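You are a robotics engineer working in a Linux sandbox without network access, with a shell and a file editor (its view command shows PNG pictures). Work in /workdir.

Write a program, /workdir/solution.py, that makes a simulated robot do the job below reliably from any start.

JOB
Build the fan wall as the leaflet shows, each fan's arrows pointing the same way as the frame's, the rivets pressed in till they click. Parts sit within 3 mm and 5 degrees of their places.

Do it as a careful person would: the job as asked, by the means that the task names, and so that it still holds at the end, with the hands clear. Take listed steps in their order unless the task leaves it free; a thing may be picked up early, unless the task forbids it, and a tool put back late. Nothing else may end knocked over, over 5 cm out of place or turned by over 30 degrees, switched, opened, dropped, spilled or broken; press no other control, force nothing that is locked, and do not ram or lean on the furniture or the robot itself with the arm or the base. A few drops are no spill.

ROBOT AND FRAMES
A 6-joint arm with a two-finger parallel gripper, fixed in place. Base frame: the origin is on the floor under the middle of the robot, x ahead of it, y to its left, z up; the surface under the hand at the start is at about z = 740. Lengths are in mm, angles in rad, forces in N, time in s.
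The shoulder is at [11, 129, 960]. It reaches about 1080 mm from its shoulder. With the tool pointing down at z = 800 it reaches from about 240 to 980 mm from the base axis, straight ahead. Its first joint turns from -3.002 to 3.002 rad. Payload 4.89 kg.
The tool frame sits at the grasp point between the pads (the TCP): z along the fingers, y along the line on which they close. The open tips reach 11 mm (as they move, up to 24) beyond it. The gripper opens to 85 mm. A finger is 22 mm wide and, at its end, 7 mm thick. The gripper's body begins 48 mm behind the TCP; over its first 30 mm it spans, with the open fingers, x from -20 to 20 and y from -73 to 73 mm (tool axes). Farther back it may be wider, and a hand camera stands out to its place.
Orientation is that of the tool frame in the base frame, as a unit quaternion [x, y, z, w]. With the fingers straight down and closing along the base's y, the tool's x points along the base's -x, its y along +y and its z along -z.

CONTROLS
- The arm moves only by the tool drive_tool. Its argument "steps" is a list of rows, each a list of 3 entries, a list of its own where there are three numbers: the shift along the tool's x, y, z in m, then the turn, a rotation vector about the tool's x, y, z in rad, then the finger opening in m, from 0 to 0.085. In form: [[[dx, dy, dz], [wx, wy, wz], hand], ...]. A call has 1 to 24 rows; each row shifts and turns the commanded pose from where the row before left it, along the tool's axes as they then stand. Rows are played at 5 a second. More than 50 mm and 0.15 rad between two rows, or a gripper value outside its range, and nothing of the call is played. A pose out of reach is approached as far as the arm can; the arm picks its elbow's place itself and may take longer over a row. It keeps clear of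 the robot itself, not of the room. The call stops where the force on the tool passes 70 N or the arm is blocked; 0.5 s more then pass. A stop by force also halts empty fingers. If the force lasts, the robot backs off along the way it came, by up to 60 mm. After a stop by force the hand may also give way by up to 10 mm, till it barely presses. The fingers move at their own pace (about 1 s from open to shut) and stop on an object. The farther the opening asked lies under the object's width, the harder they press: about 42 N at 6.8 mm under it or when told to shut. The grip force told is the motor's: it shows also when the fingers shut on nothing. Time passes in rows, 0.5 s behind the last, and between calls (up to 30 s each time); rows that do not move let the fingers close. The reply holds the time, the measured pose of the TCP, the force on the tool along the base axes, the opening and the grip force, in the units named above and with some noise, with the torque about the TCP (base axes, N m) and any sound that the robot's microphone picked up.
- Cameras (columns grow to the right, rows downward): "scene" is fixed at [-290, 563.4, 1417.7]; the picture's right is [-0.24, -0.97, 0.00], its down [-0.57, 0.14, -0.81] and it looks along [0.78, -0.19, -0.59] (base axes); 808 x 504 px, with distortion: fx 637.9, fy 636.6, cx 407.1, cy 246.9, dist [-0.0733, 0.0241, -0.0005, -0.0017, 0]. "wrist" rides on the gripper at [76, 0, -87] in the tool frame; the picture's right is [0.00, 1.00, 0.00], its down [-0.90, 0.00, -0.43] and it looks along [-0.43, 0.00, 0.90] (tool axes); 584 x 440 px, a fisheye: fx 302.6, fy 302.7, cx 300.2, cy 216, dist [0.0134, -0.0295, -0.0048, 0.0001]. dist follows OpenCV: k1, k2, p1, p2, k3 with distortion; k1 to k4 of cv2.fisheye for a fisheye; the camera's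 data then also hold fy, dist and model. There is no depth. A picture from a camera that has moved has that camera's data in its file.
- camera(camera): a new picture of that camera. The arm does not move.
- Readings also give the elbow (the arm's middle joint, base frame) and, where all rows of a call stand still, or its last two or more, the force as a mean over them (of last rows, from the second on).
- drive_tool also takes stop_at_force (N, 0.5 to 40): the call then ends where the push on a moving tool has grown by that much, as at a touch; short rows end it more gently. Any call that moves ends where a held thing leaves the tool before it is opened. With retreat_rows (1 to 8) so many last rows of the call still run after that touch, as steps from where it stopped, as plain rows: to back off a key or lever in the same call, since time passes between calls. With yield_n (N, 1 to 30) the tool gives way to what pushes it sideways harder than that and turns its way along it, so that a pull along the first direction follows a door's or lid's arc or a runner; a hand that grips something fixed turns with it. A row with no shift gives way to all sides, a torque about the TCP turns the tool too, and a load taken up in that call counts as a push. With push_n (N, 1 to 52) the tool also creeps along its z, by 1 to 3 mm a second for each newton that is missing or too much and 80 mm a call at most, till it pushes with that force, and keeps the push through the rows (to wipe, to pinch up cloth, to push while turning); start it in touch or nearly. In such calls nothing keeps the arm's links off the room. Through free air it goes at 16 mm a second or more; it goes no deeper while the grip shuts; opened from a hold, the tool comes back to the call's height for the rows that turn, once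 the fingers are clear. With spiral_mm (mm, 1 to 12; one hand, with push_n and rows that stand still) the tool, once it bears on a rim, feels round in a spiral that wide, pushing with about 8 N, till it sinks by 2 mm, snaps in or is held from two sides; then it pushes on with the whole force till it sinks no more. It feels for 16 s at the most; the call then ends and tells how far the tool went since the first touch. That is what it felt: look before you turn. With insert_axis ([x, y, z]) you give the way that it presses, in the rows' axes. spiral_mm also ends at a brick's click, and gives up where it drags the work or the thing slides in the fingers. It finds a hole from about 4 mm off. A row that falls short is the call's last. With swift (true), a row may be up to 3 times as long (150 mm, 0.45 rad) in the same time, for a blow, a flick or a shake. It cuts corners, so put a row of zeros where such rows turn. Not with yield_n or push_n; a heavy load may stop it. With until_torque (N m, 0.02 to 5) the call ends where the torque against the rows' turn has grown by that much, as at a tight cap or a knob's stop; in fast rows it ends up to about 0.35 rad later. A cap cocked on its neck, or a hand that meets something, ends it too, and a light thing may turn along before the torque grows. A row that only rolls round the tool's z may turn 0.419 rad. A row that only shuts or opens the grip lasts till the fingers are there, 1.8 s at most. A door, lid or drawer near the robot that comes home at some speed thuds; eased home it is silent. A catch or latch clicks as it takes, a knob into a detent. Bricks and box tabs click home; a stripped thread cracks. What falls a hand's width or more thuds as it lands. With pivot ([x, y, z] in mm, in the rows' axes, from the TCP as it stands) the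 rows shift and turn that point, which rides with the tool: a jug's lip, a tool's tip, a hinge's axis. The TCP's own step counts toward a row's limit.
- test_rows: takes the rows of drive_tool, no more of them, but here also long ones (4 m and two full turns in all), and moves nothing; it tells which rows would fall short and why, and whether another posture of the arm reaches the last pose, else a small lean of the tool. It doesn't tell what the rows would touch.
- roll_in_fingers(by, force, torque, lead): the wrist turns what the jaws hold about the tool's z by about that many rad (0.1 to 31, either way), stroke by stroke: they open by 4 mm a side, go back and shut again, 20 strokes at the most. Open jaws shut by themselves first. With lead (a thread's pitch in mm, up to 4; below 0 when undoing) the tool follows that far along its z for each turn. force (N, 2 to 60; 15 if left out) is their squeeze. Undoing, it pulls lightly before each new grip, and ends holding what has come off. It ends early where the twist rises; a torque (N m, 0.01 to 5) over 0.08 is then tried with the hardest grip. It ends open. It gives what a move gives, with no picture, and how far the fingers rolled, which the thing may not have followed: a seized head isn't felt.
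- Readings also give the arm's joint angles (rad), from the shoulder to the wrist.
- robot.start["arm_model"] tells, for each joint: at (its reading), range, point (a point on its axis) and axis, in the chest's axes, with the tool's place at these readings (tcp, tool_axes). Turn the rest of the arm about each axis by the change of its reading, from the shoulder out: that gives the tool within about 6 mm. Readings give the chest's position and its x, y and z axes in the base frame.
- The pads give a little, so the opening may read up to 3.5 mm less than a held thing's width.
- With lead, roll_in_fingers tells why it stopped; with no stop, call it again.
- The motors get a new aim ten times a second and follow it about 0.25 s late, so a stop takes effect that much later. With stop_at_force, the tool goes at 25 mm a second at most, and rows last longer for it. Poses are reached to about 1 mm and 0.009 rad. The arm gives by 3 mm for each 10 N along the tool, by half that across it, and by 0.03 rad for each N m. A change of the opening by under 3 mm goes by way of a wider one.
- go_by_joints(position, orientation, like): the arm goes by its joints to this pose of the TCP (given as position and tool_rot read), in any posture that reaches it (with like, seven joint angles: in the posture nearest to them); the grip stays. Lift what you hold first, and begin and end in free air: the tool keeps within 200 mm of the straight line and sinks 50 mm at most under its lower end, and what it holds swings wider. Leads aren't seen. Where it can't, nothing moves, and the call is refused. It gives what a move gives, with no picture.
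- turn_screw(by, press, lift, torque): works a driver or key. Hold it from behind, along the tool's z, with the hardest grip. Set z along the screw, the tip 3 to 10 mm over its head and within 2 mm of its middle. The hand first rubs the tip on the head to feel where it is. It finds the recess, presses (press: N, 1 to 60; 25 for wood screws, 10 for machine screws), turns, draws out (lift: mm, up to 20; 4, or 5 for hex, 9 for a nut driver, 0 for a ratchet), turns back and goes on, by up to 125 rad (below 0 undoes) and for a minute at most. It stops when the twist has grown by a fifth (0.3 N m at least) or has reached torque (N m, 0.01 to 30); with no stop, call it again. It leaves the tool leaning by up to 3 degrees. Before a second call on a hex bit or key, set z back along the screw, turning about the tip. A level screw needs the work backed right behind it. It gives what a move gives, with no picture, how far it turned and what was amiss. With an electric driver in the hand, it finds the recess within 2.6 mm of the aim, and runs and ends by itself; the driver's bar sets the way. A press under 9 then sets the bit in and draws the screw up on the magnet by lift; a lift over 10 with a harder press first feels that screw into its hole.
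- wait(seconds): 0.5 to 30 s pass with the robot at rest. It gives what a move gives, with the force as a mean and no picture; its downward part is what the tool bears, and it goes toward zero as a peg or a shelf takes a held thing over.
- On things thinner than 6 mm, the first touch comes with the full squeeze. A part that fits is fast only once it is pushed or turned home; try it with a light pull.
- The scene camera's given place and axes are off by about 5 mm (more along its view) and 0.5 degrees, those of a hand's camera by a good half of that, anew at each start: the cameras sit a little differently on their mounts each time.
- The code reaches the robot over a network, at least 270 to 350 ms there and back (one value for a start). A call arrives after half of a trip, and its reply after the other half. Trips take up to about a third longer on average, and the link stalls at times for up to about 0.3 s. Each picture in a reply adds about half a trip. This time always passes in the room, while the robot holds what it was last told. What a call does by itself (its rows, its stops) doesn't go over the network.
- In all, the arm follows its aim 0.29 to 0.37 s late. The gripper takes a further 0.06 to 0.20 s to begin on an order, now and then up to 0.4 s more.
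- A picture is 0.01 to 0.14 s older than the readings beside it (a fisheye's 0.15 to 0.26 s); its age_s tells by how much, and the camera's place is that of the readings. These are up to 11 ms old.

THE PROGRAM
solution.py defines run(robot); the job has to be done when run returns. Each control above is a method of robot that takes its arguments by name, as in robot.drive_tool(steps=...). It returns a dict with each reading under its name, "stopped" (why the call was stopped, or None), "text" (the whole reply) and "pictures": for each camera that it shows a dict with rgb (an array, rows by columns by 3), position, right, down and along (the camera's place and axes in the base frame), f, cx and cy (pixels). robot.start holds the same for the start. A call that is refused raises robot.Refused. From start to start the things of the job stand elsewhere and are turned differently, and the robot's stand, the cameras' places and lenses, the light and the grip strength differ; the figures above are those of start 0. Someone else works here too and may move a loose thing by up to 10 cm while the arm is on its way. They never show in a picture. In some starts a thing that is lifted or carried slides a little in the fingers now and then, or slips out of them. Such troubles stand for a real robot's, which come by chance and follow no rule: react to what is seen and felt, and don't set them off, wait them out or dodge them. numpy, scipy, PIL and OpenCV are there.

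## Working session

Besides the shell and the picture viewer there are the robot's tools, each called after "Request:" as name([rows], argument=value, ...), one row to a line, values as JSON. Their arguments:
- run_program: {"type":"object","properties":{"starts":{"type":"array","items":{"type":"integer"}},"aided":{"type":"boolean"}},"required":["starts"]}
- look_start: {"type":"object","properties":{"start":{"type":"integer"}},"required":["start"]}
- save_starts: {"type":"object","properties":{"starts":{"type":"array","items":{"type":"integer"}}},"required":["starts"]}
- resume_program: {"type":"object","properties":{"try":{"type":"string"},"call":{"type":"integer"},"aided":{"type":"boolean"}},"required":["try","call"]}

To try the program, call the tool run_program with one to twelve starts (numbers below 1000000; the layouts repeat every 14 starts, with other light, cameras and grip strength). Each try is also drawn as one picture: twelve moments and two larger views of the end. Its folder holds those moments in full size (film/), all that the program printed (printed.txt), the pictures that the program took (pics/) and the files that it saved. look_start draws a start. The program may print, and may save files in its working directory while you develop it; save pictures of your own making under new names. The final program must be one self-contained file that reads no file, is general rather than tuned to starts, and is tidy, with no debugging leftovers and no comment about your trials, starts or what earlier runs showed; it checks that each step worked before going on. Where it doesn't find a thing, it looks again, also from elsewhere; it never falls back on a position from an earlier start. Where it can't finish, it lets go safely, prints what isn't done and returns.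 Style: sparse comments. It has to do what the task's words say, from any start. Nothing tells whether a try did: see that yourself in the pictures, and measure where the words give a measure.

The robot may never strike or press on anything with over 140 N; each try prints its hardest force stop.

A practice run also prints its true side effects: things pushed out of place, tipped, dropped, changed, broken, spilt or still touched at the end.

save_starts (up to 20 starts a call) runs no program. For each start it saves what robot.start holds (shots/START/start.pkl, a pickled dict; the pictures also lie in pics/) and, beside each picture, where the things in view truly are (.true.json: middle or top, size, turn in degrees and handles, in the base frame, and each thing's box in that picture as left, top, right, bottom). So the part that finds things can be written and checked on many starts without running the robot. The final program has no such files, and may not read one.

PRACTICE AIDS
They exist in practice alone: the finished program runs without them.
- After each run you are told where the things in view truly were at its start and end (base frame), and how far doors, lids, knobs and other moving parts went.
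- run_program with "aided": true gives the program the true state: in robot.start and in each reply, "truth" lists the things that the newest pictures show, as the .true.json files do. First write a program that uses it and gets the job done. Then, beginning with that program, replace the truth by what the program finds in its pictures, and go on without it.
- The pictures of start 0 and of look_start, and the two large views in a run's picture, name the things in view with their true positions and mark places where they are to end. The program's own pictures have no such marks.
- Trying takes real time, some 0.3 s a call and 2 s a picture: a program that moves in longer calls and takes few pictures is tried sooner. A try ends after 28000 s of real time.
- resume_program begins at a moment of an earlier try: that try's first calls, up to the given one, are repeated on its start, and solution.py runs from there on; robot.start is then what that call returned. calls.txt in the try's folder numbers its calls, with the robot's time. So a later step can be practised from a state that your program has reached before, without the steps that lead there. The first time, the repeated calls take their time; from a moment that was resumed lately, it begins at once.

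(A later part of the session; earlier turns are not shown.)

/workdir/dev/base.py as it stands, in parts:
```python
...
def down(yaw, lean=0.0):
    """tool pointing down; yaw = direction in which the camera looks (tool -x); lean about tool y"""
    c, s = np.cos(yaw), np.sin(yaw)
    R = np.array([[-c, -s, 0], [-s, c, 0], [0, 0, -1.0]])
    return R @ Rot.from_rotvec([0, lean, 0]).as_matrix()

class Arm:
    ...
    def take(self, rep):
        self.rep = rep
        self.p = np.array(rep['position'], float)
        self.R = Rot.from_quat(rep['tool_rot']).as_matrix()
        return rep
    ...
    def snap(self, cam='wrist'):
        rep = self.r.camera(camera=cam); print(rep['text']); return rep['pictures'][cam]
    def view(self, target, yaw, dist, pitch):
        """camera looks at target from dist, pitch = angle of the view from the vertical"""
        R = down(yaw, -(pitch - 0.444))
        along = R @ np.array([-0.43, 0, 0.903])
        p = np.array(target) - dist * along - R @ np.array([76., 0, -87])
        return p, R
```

View /workdir/v/a.png

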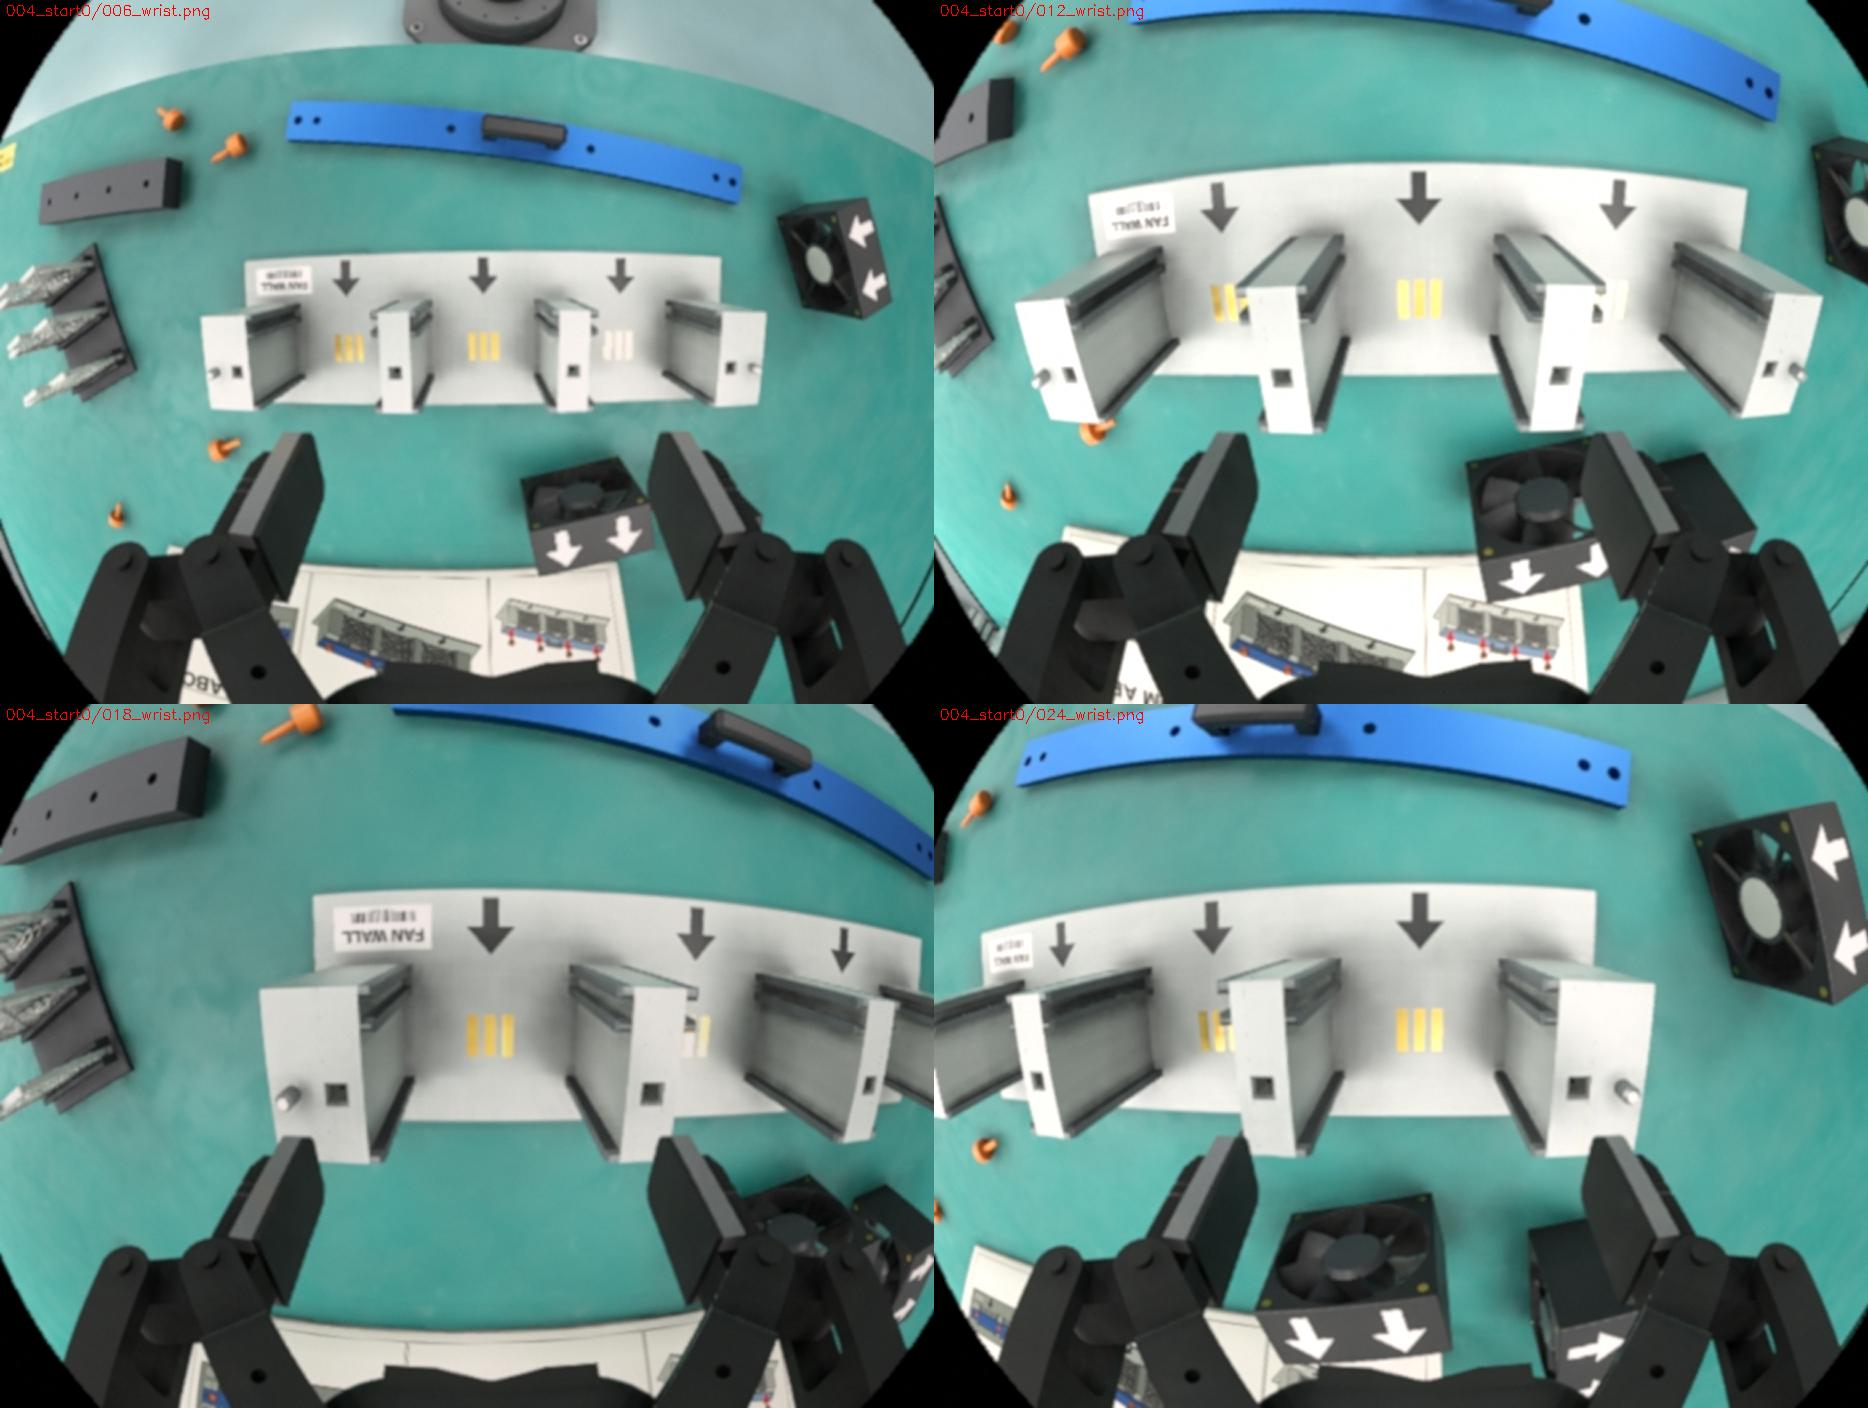

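View /workdir/v/b.png

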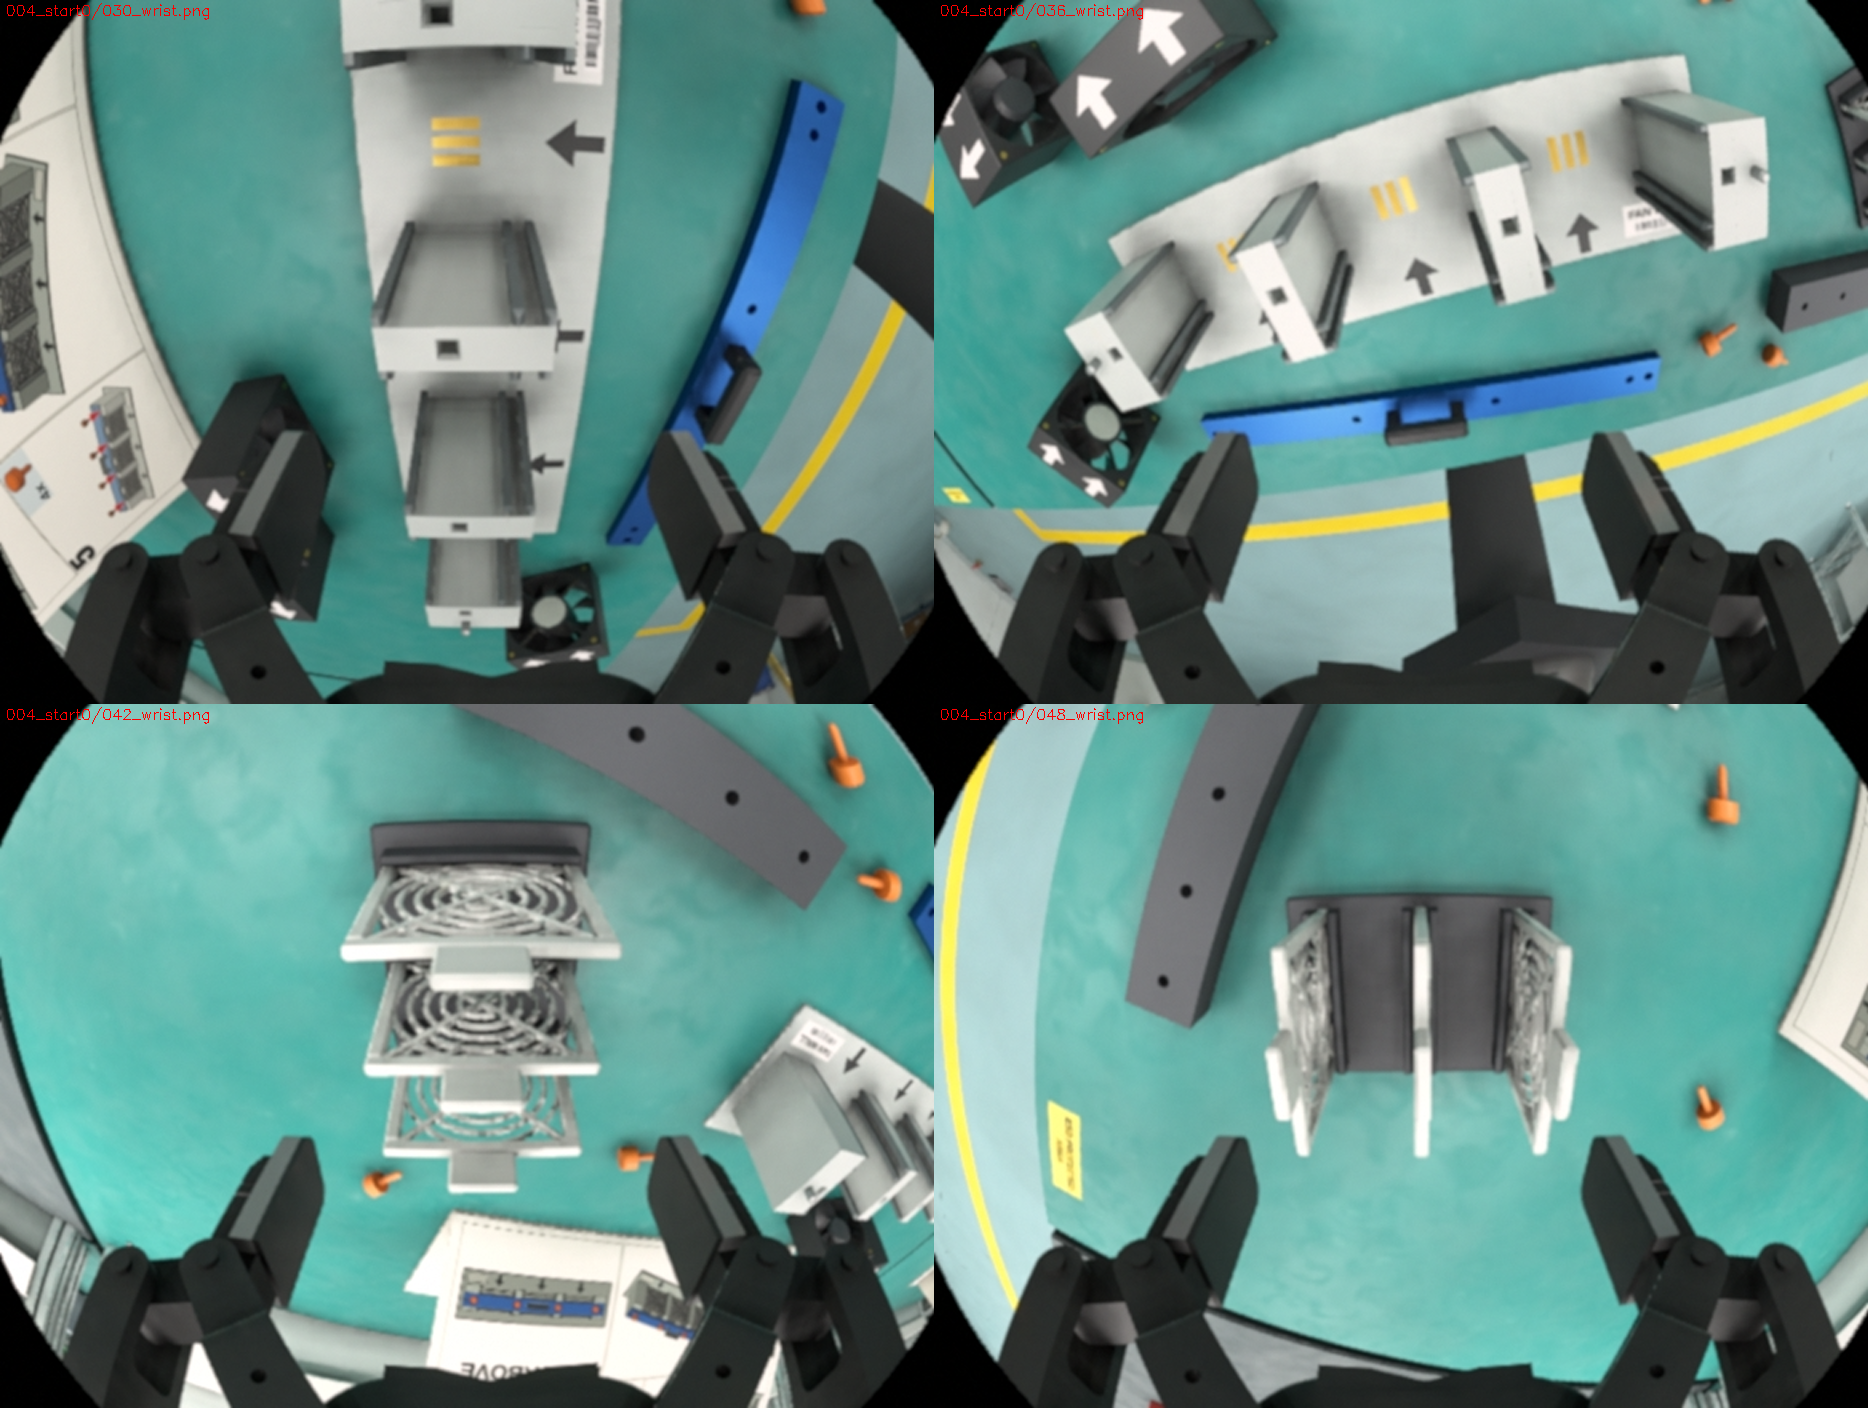

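View /workdir/v/c.png

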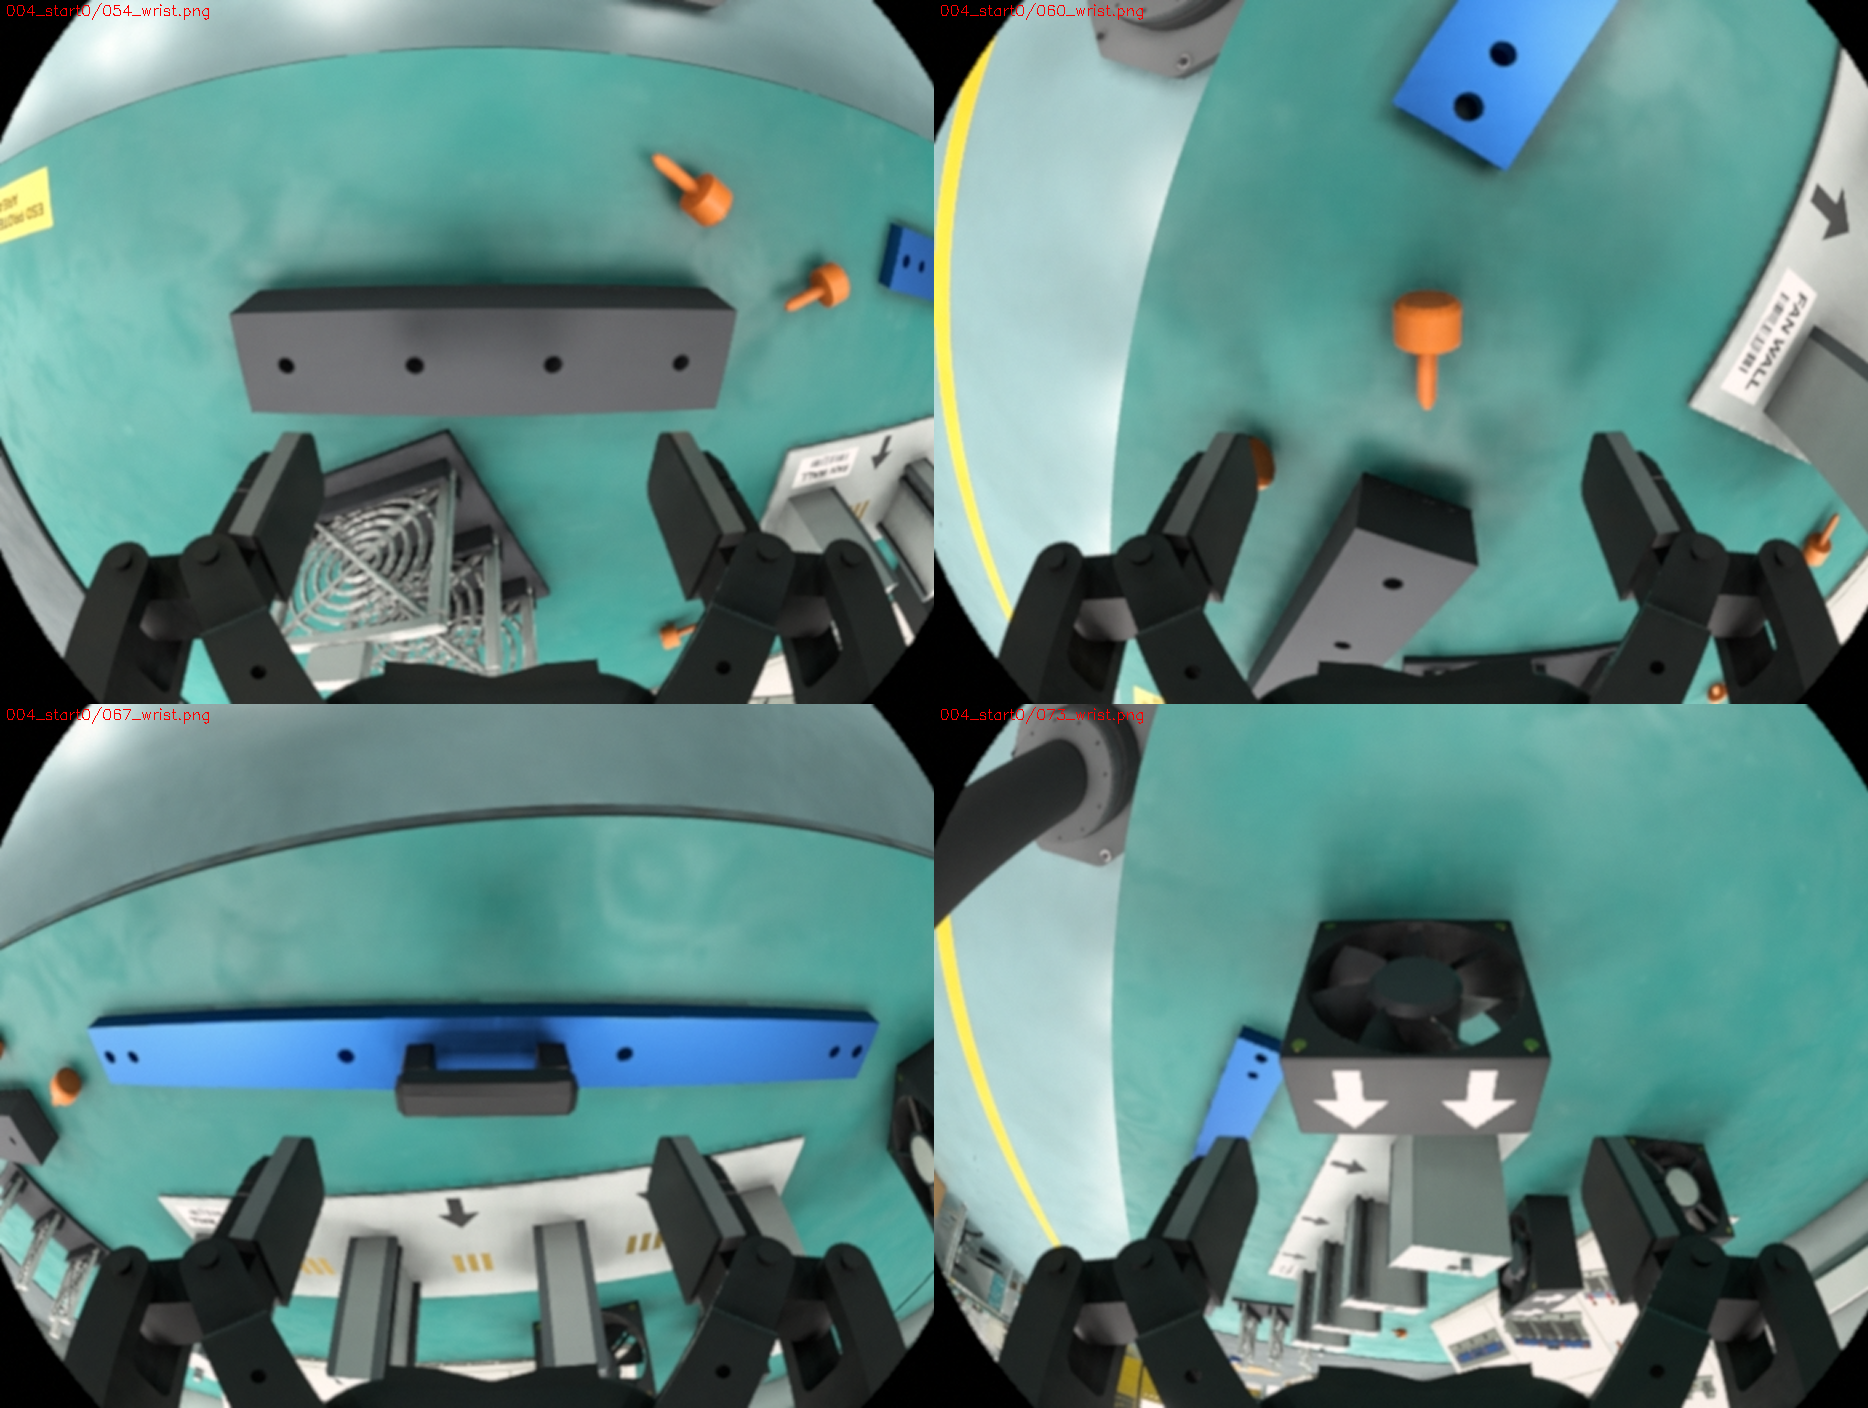

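View /workdir/v/d.png

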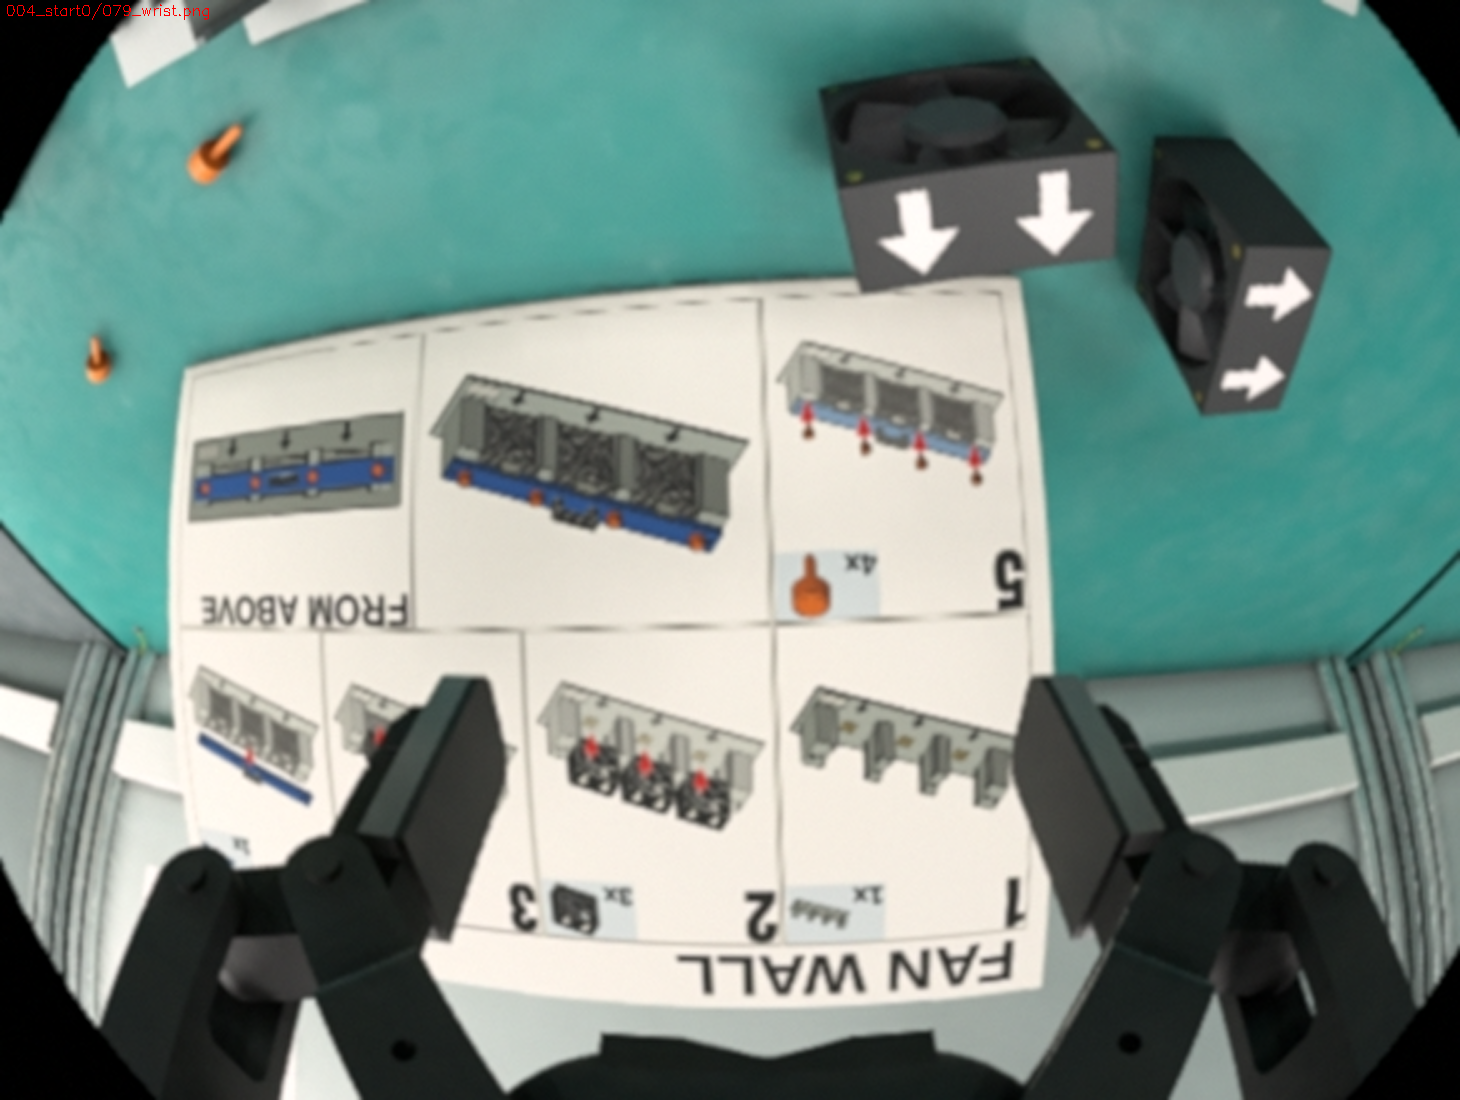

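```bash
cd /workdir; cat > dev/tools.py <<'EOF'
import json, cv2, numpy as np
def load(path):
    c = json.load(open(path.replace('.png', '.json')))
    for k in ('position', 'right', 'down', 'along', 'dist'): c[k] = np.array(c[k], float)
    c['rgb'] = cv2.imread(path)[:, :, ::-1].copy()
    return c
def project(c, P):
    P = np.asarray(P, float)
    q = (P - c['position']) @ np.array([c['right'], c['down'], c['along']]).T
    x, y, z = q[..., 0], q[..., 1], q[..., 2]
    k = c['dist']
    if c['model'] == 'fisheye':
        r = np.hypot(x, y) + 1e-9; t = np.arctan2(r, z); t2 = t * t
        s = t * (1 + t2 * (k[0] + t2 * (k[1] + t2 * (k[2] + t2 * k[3])))) / r
        u, v = x * s, y * s
    else:
        x, y = x / z, y / z; r2 = x * x + y * y
        s = 1 + r2 * (k[0] + r2 * (k[1] + r2 * k[4]))
        u = x * s + 2 * k[2] * x * y + k[3] * (r2 + 2 * x * x); v = y * s + k[2] * (r2 + 2 * y * y) + 2 * k[3] * x * y
    return np.stack([u * c['f'] + c['cx'], v * c['fy'] + c['cy']], -1)
def ray(c, uv):
    uv = np.asarray(uv, float).reshape(-1, 1, 2)
    K = np.array([[c['f'], 0, c['cx']], [0, c['fy'], c['cy']], [0, 0, 1]])
    n = cv2.fisheye.undistortPoints(uv, K, c['dist']) if c['model'] == 'fisheye' else cv2.undistortPoints(uv, K, c['dist'])
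    n = np.c_[n.reshape(-1, 2), np.ones(len(uv))]
    d = n @ np.array([c['right'], c['down'], c['along']])
    return d / np.linalg.norm(d, axis=1, keepdims=True)
def ortho(c, o, ex, ey, xr, yr, res):
    xs = np.arange(xr[0], xr[1] + 1e-6, res); ys = np.arange(yr[0], yr[1] + 1e-6, res)
    P = np.asarray(o, float) + xs[None, :, None] * np.asarray(ex, float) + ys[:, None, None] * np.asarray(ey, float)
    uv = project(c, P).astype(np.float32)
    return cv2.remap(c['rgb'], uv[..., 0], uv[..., 1], cv2.INTER_CUBIC)
def grid(im, xr, yr, res, step=10):
    im = np.ascontiguousarray(im[:, :, ::-1]); o = im.copy()
    for x in range(int(np.ceil(xr[0] / step)) * step, int(xr[1]) + 1, step):
        u = int(round((x - xr[0]) / res)); cv2.line(o, (u, 0), (u, im.shape[0]), (0, 0, 255), 1); cv2.putText(im, str(x), (u + 2, 12), 0, 0.4, (0, 0, 255)); cv2.putText(o, str(x), (u + 2, 12), 0, 0.4, (0, 0, 255))
    for y in range(int(np.ceil(yr[0] / step)) * step, int(yr[1]) + 1, step):
        v = int(round((y - yr[0]) / res)); cv2.line(o, (0, v), (im.shape[1], v), (0, 0, 255), 1); cv2.putText(im, str(y), (2, v - 2), 0, 0.4, (0, 0, 255)); cv2.putText(o, str(y), (2, v - 2), 0, 0.4, (0, 0, 255))
    return cv2.addWeighted(im, 0.7, o, 0.3, 0)
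def axes(deg):
    a = np.radians(deg); return np.array([np.cos(a), np.sin(a), 0]), np.array([-np.sin(a), np.cos(a), 0])
EOF
cat > dev/m1.py <<'EOF'
import sys; sys.path.insert(0,'dev')
from tools import *
ex,ey=axes(-42)
R='runs/004_start0/pics/%03d_wrist.png'
out=[]
for n,z in ((12,826),(18,826),(24,826),(12,744)):
    c=load(R%n)
    xr,yr=(-190,190),(-60,40) if z>800 else (-65,65)
    out.append(grid(ortho(c,[498,481,z],ex,ey,xr,yr,0.2)[:, :],xr,yr,0.2))
cv2.imwrite('v/a.png',np.vstack(out))
EOF
python3 dev/m1.py
```

```text
(no output)
```

View /workdir/v/a.png

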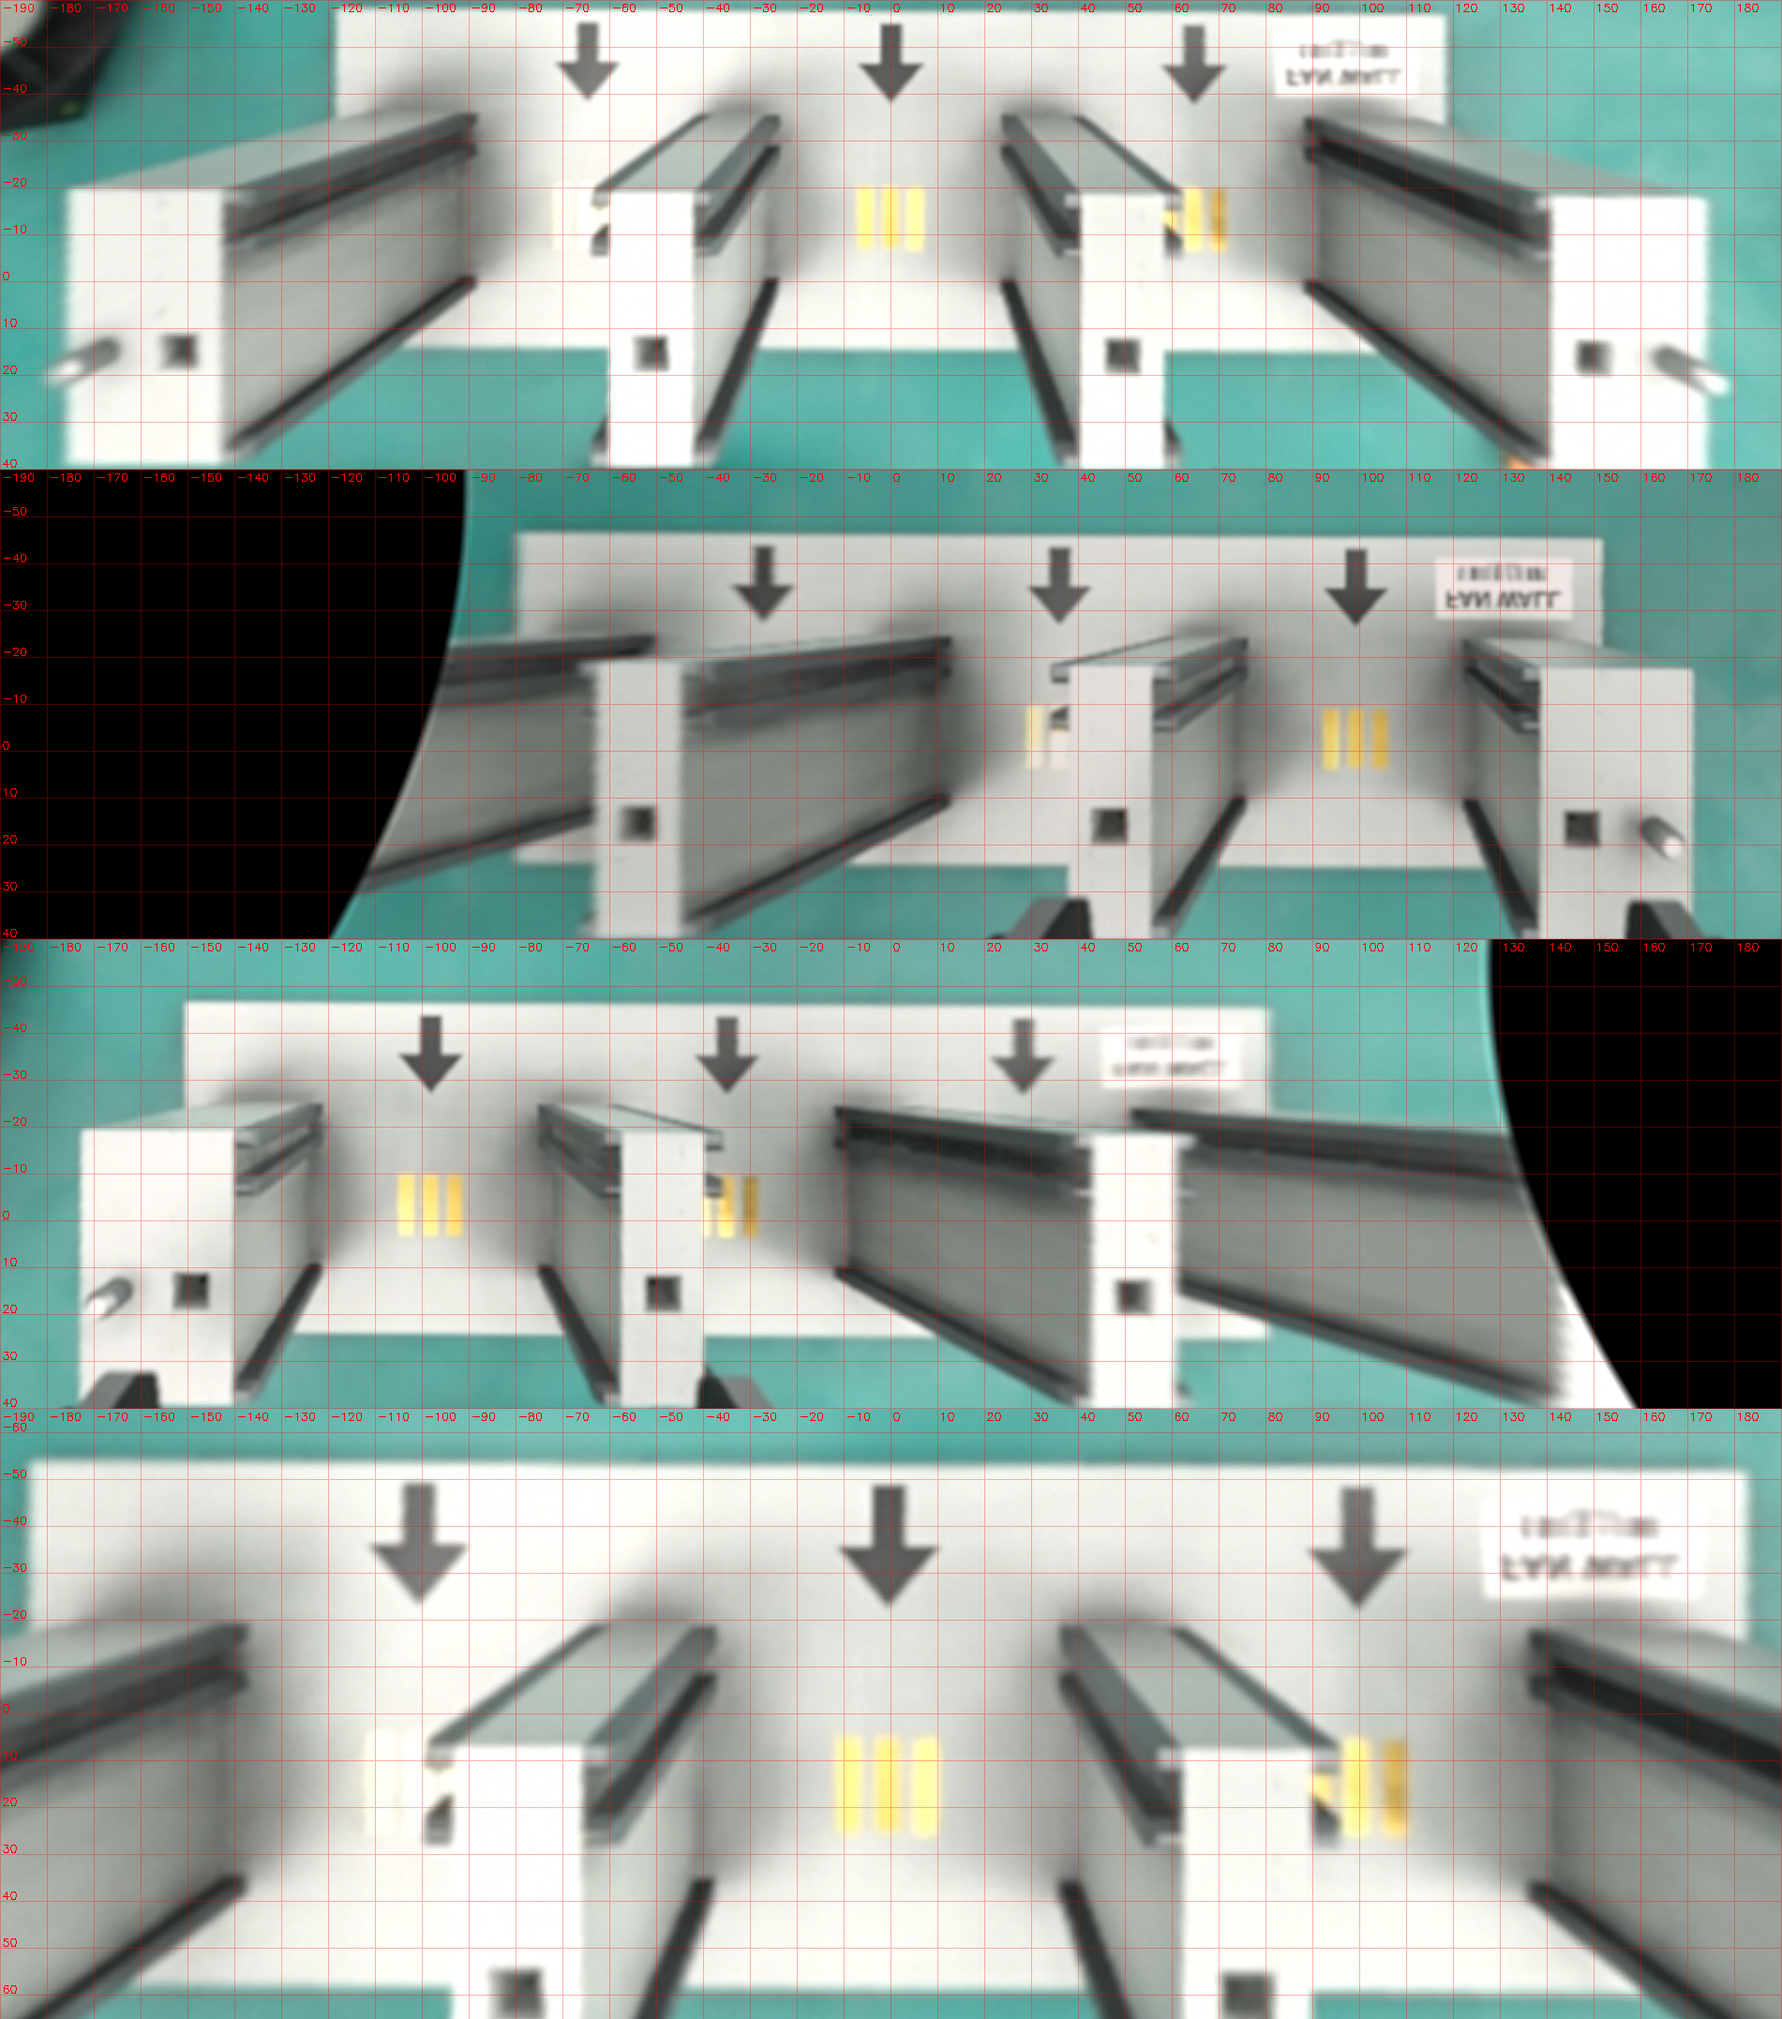

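```bash
cd /workdir; cat dev/base.py > solution.py; cat >> solution.py <<'EOF'

def run(robot):
    a = Arm(robot)
    D = np.radians
    cp, cR = a.p.copy(), a.R.copy()
    def cmd(p, R=None, n=None, tag='', hand=0.085, still=0):
        nonlocal cp, cR
        R = cR if R is None else R
        rows = a.rows(cp, cR, np.array(p, float), R, hand) + [[[0,0,0],[0,0,0],hand]]*still
        for i in range(0, len(rows), 24):
            rep = a.take(robot.drive_tool(steps=rows[i:i+24]))
        cp, cR = np.array(p, float), R
        print(tag, 'cmd', np.round(cp,1), 'err', np.round(a.p - cp, 1), 'rot', np.round(Rot.from_matrix(a.R @ cR.T).as_rotvec()*1000, 1), rep['time_s'], rep['joint angles'], rep['stopped'])
    cmd([500, 480, 950], down(D(48)))
    for i in range(3):
        a.take(robot.wait(seconds=0.5)); print('wait', a.p - cp)
    cmd(cp, tag='zero')
    for d in ([0.5,0,0],)*5 + ([-0.5,0,0],)*5 + ([0,0,-2],)*6+ ([0,0,2],)*4 + ([0,1,0],)*4 + ([0,-1,0],)*4:
        cmd(cp + d, tag=str(d))
    for i in range(3):
        cmd(cp + [40, 0, 0], tag='far'); cmd(cp - [40, 0, 0], tag='back')
    for i in range(3):
        cmd(cp + [0, 0, 40], tag='up'); cmd(cp - [0, 0, 40], tag='dn')
    for i in range(4):
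        cmd(cp, cR @ Rot.from_rotvec([0,0,0.004]).as_matrix(), tag='rz+')
    for i in range(4):
        cmd(cp, cR @ Rot.from_rotvec([0,0,-0.004]).as_matrix(), tag='rz-')
    ex = np.array([np.cos(D(-42)), np.sin(D(-42)), 0]); c = np.array([498, 481, 800.])
    for off, yaw, dist, pitch in ((0,48,200,0),(0,-42,200,20),(0,-100,220,25),(0,138,200,20),(100,48,170,45),(-100,0,170,40),(50,48,130,5),(-50,90,130,5)):
        p, R = a.view(c + ex*off, D(yaw), dist, D(pitch))
        p[2] = max(p[2], 865)
        cmd([cp[0], cp[1], 930]); cmd([p[0], p[1], 930], R); cmd(p, R, tag='view', still=2)
        im = a.snap()
        print(np.round(a.R.T @ (im['position'] - a.p), 2), np.round(a.R.T @ im['along'], 4), np.round(a.R.T @ im['right'], 4))
    for w in (0.06, 0.04, 0.02, 0.005, 0.0):
        cmd(cp + [0,0,10], hand=w, still=6); print(a.rep['width'], a.rep['grip_force']); a.snap()
EOF
```

```text
(no output)
```

Request:
run_program(starts=[0])

```text
start 0: the program ran to its end; ended at 121 s after 95 calls; force stops 0; side effects: none; picture: runs/005_start0/film.png
truly, at the start (base frame, mm): fan frame middle [498.0, 481.0, 787.0], turned -42.0 degrees; bay fan middle [258.0, 613.0, 780.0], turned -109.0 degrees; finger guard middle [750.0, 186.0, 794.0], turned -21.0 degrees; bay fan middle [470.0, 725.0, 780.0], turned 57.0 degrees; finger guard middle [766.0, 228.0, 794.0], turned -21.0 degrees; bay fan middle [531.0, 622.0, 780.0], turned -30.0 degrees; finger guard middle [782.0, 270.0, 794.0], turned -21.0 degrees; top rail middle [389.0, 399.0, 758.0], turned -50.0 degrees; push rivet middle [549.0, 247.0, 748.0], turned -109.0 degrees; push rivet middle [569.0, 174.0, 748.0], turned -168.0 degrees; push rivet middle [717.0, 411.0, 748.0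], turned 71.0 degrees; push rivet middle [893.0, 369.0, 748.0], turned 105.0 degrees; rivet holder middle [661.0, 166.0, 753.0], turned -45.0 degrees; guard rack middle [766.0, 228.0, 749.0], turned -21.0 degrees
truly, at the end (base frame, mm): fan frame middle [498.0, 481.0, 787.0], turned -42.0 degrees; bay fan middle [258.0, 613.0, 780.0], turned -109.0 degrees; finger guard middle [750.0, 186.0, 794.0], turned -21.0 degrees; bay fan middle [470.0, 725.0, 780.0], turned 57.0 degrees; finger guard middle [766.0, 228.0, 794.0], turned -21.0 degrees; bay fan middle [531.0, 622.0, 780.0], turned -30.0 degrees; finger guard middle [782.0, 270.0, 794.0], turned -21.0 degrees; top rail middle [389.0, 399.0, 758.0], turned -50.0 degrees; push rivet middle [549.0, 247.0, 748.0], turned -109.0 degrees; push rivet middle [569.0, 174.0, 748.0], turned -168.0 degrees; leaflet middle [769.0, 640.0, 873.0], turned -41.0 degrees; rivet holder middle [661.0, 166.0, 753.0], turned -45.0 degrees; guard rack middle [766.0, 228.0, 749.0], turned -21.0 degrees
 cmd [559.2 399.6 865. ] err [-38.1 106.8   5.4] rot [-413.1 -374.4 2971.6] 89.3 [0.639, 0.578, 0.0, 1.548, 2.155, 1.583, 3.065] None
taken
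[ 77.29   0.15 -86.84] [-4.312e-01 -9.000e-04  9.022e-01] [2.000e-04 9.999e-01 1.000e-03]
 cmd [559.2 399.6 930. ] err [-56.4  90.3   0.3] rot [-414.5 -378.3 2970.7] 91.2 [0.635, 0.456, 0.0, 1.571, 2.058, 1.583, 3.061] None
 cmd [409.8 547.9 930. ] err [100.6 -67.3   0.3] rot [  347.1   127.7 -2428.9] 92.4 [0.611, 0.452, 0.0, 1.578, 2.059, 1.566, 3.061] None
view cmd [409.8 547.9 865.1] err [112.5 -56.    4.5] rot [  347.1   127.7 -2428.9] 94.1 [0.614, 0.557, 0.0, 1.588, 2.175, 1.567, 3.065] None
taken
[ 77.13   0.13 -86.79] [-0.4302  0.0011  0.9027] [ 4.e-04  1.e+00 -1.e-03]
 cmd [409.8 547.9 930. ] err [100.2 -68.5   1.2] rot [  349.7   130.2 -2428.6] 95.9 [0.611, 0.449, 0.0, 1.581, 2.061, 1.567, 3.06] None
 cmd [554.9 469.4 930. ] err [-202.3  -18.2  -39.5] rot [  349.6   130.2 -2425.1] 98.5 [0.597, 0.209, 0.0, 2.374, 3.089, 1.257, 2.248] None
view cmd [554.9 469.4 865. ] err [-187.7   -4.9  -38.7] rot [  344.6   133.6 -2426.1] 100.2 [0.602, 0.433, 0.0, 2.346, 3.285, 1.258, 2.257] None
taken
[ 76.7    0.73 -86.18] [-4.326e-01  7.000e-04  9.016e-01] [-9.0e-04  1.0e+00 -1.2e-03]
 cmd [554.9 469.4 930. ] err [-202.1  -17.2  -40.9] rot [  344.6   133.6 -2426.1] 102.2 [0.599, 0.215, 0.0, 2.37, 3.091, 1.257, 2.251] None
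 cmd [460.8 543.9 930. ] err [  8.9 -92.9 -13.6] rot [  350.8   133.7 -2428.1] 104.3 [0.442, 0.293, 0.0, 1.974, 2.454, 1.148, 1.306] None
view cmd [460.8 543.9 865. ] err [ 23.1 -80.1 -11.3] rot [  352.4   131.6 -2430. ] 106.0 [0.45, 0.443, 0.0, 1.969, 2.606, 1.152, 1.319] None
taken
[ 75.92   1.21 -86.63] [-0.4292 -0.0013  0.9032] [-7.0e-04  1.0e+00  1.1e-03]
 cmd [460.8 543.9 875. ] err [ 20.6 -81.9 -11.5] rot [  352.4   131.6 -2430. ] 108.9 [0.45, 0.419, 0.0, 1.972, 2.585, 1.152, 1.319] None
60.5 0.0
taken
 cmd [460.8 543.9 885. ] err [ 18.9 -83.7 -11.8] rot [  352.4   131.6 -2430. ] 111.7 [0.449, 0.396, 0.0, 1.974, 2.562, 1.152, 1.318] None
40.5 0.0
taken
 cmd [460.8 543.9 895. ] err [ 16.3 -84.3 -12.9] rot [  352.4   131.6 -2430. ] 114.6 [0.45, 0.375, 0.0, 1.974, 2.541, 1.152, 1.318] None
20.7 0.1
taken
 cmd [460.8 543.9 905. ] err [ 14.7 -86.4 -13. ] rot [  352.4   131.6 -2430. ] 117.5 [0.447, 0.354, 0.0, 1.974, 2.519, 1.15, 1.316] None
4.3 0.0
taken
 cmd [460.8 543.9 915. ] err [ 12.1 -87.7 -13.6] rot [  352.4   131.6 -2430. ] 120.3 [0.447, 0.332, 0.0, 1.974, 2.496, 1.15, 1.316] None
0.0 34.0
taken
```

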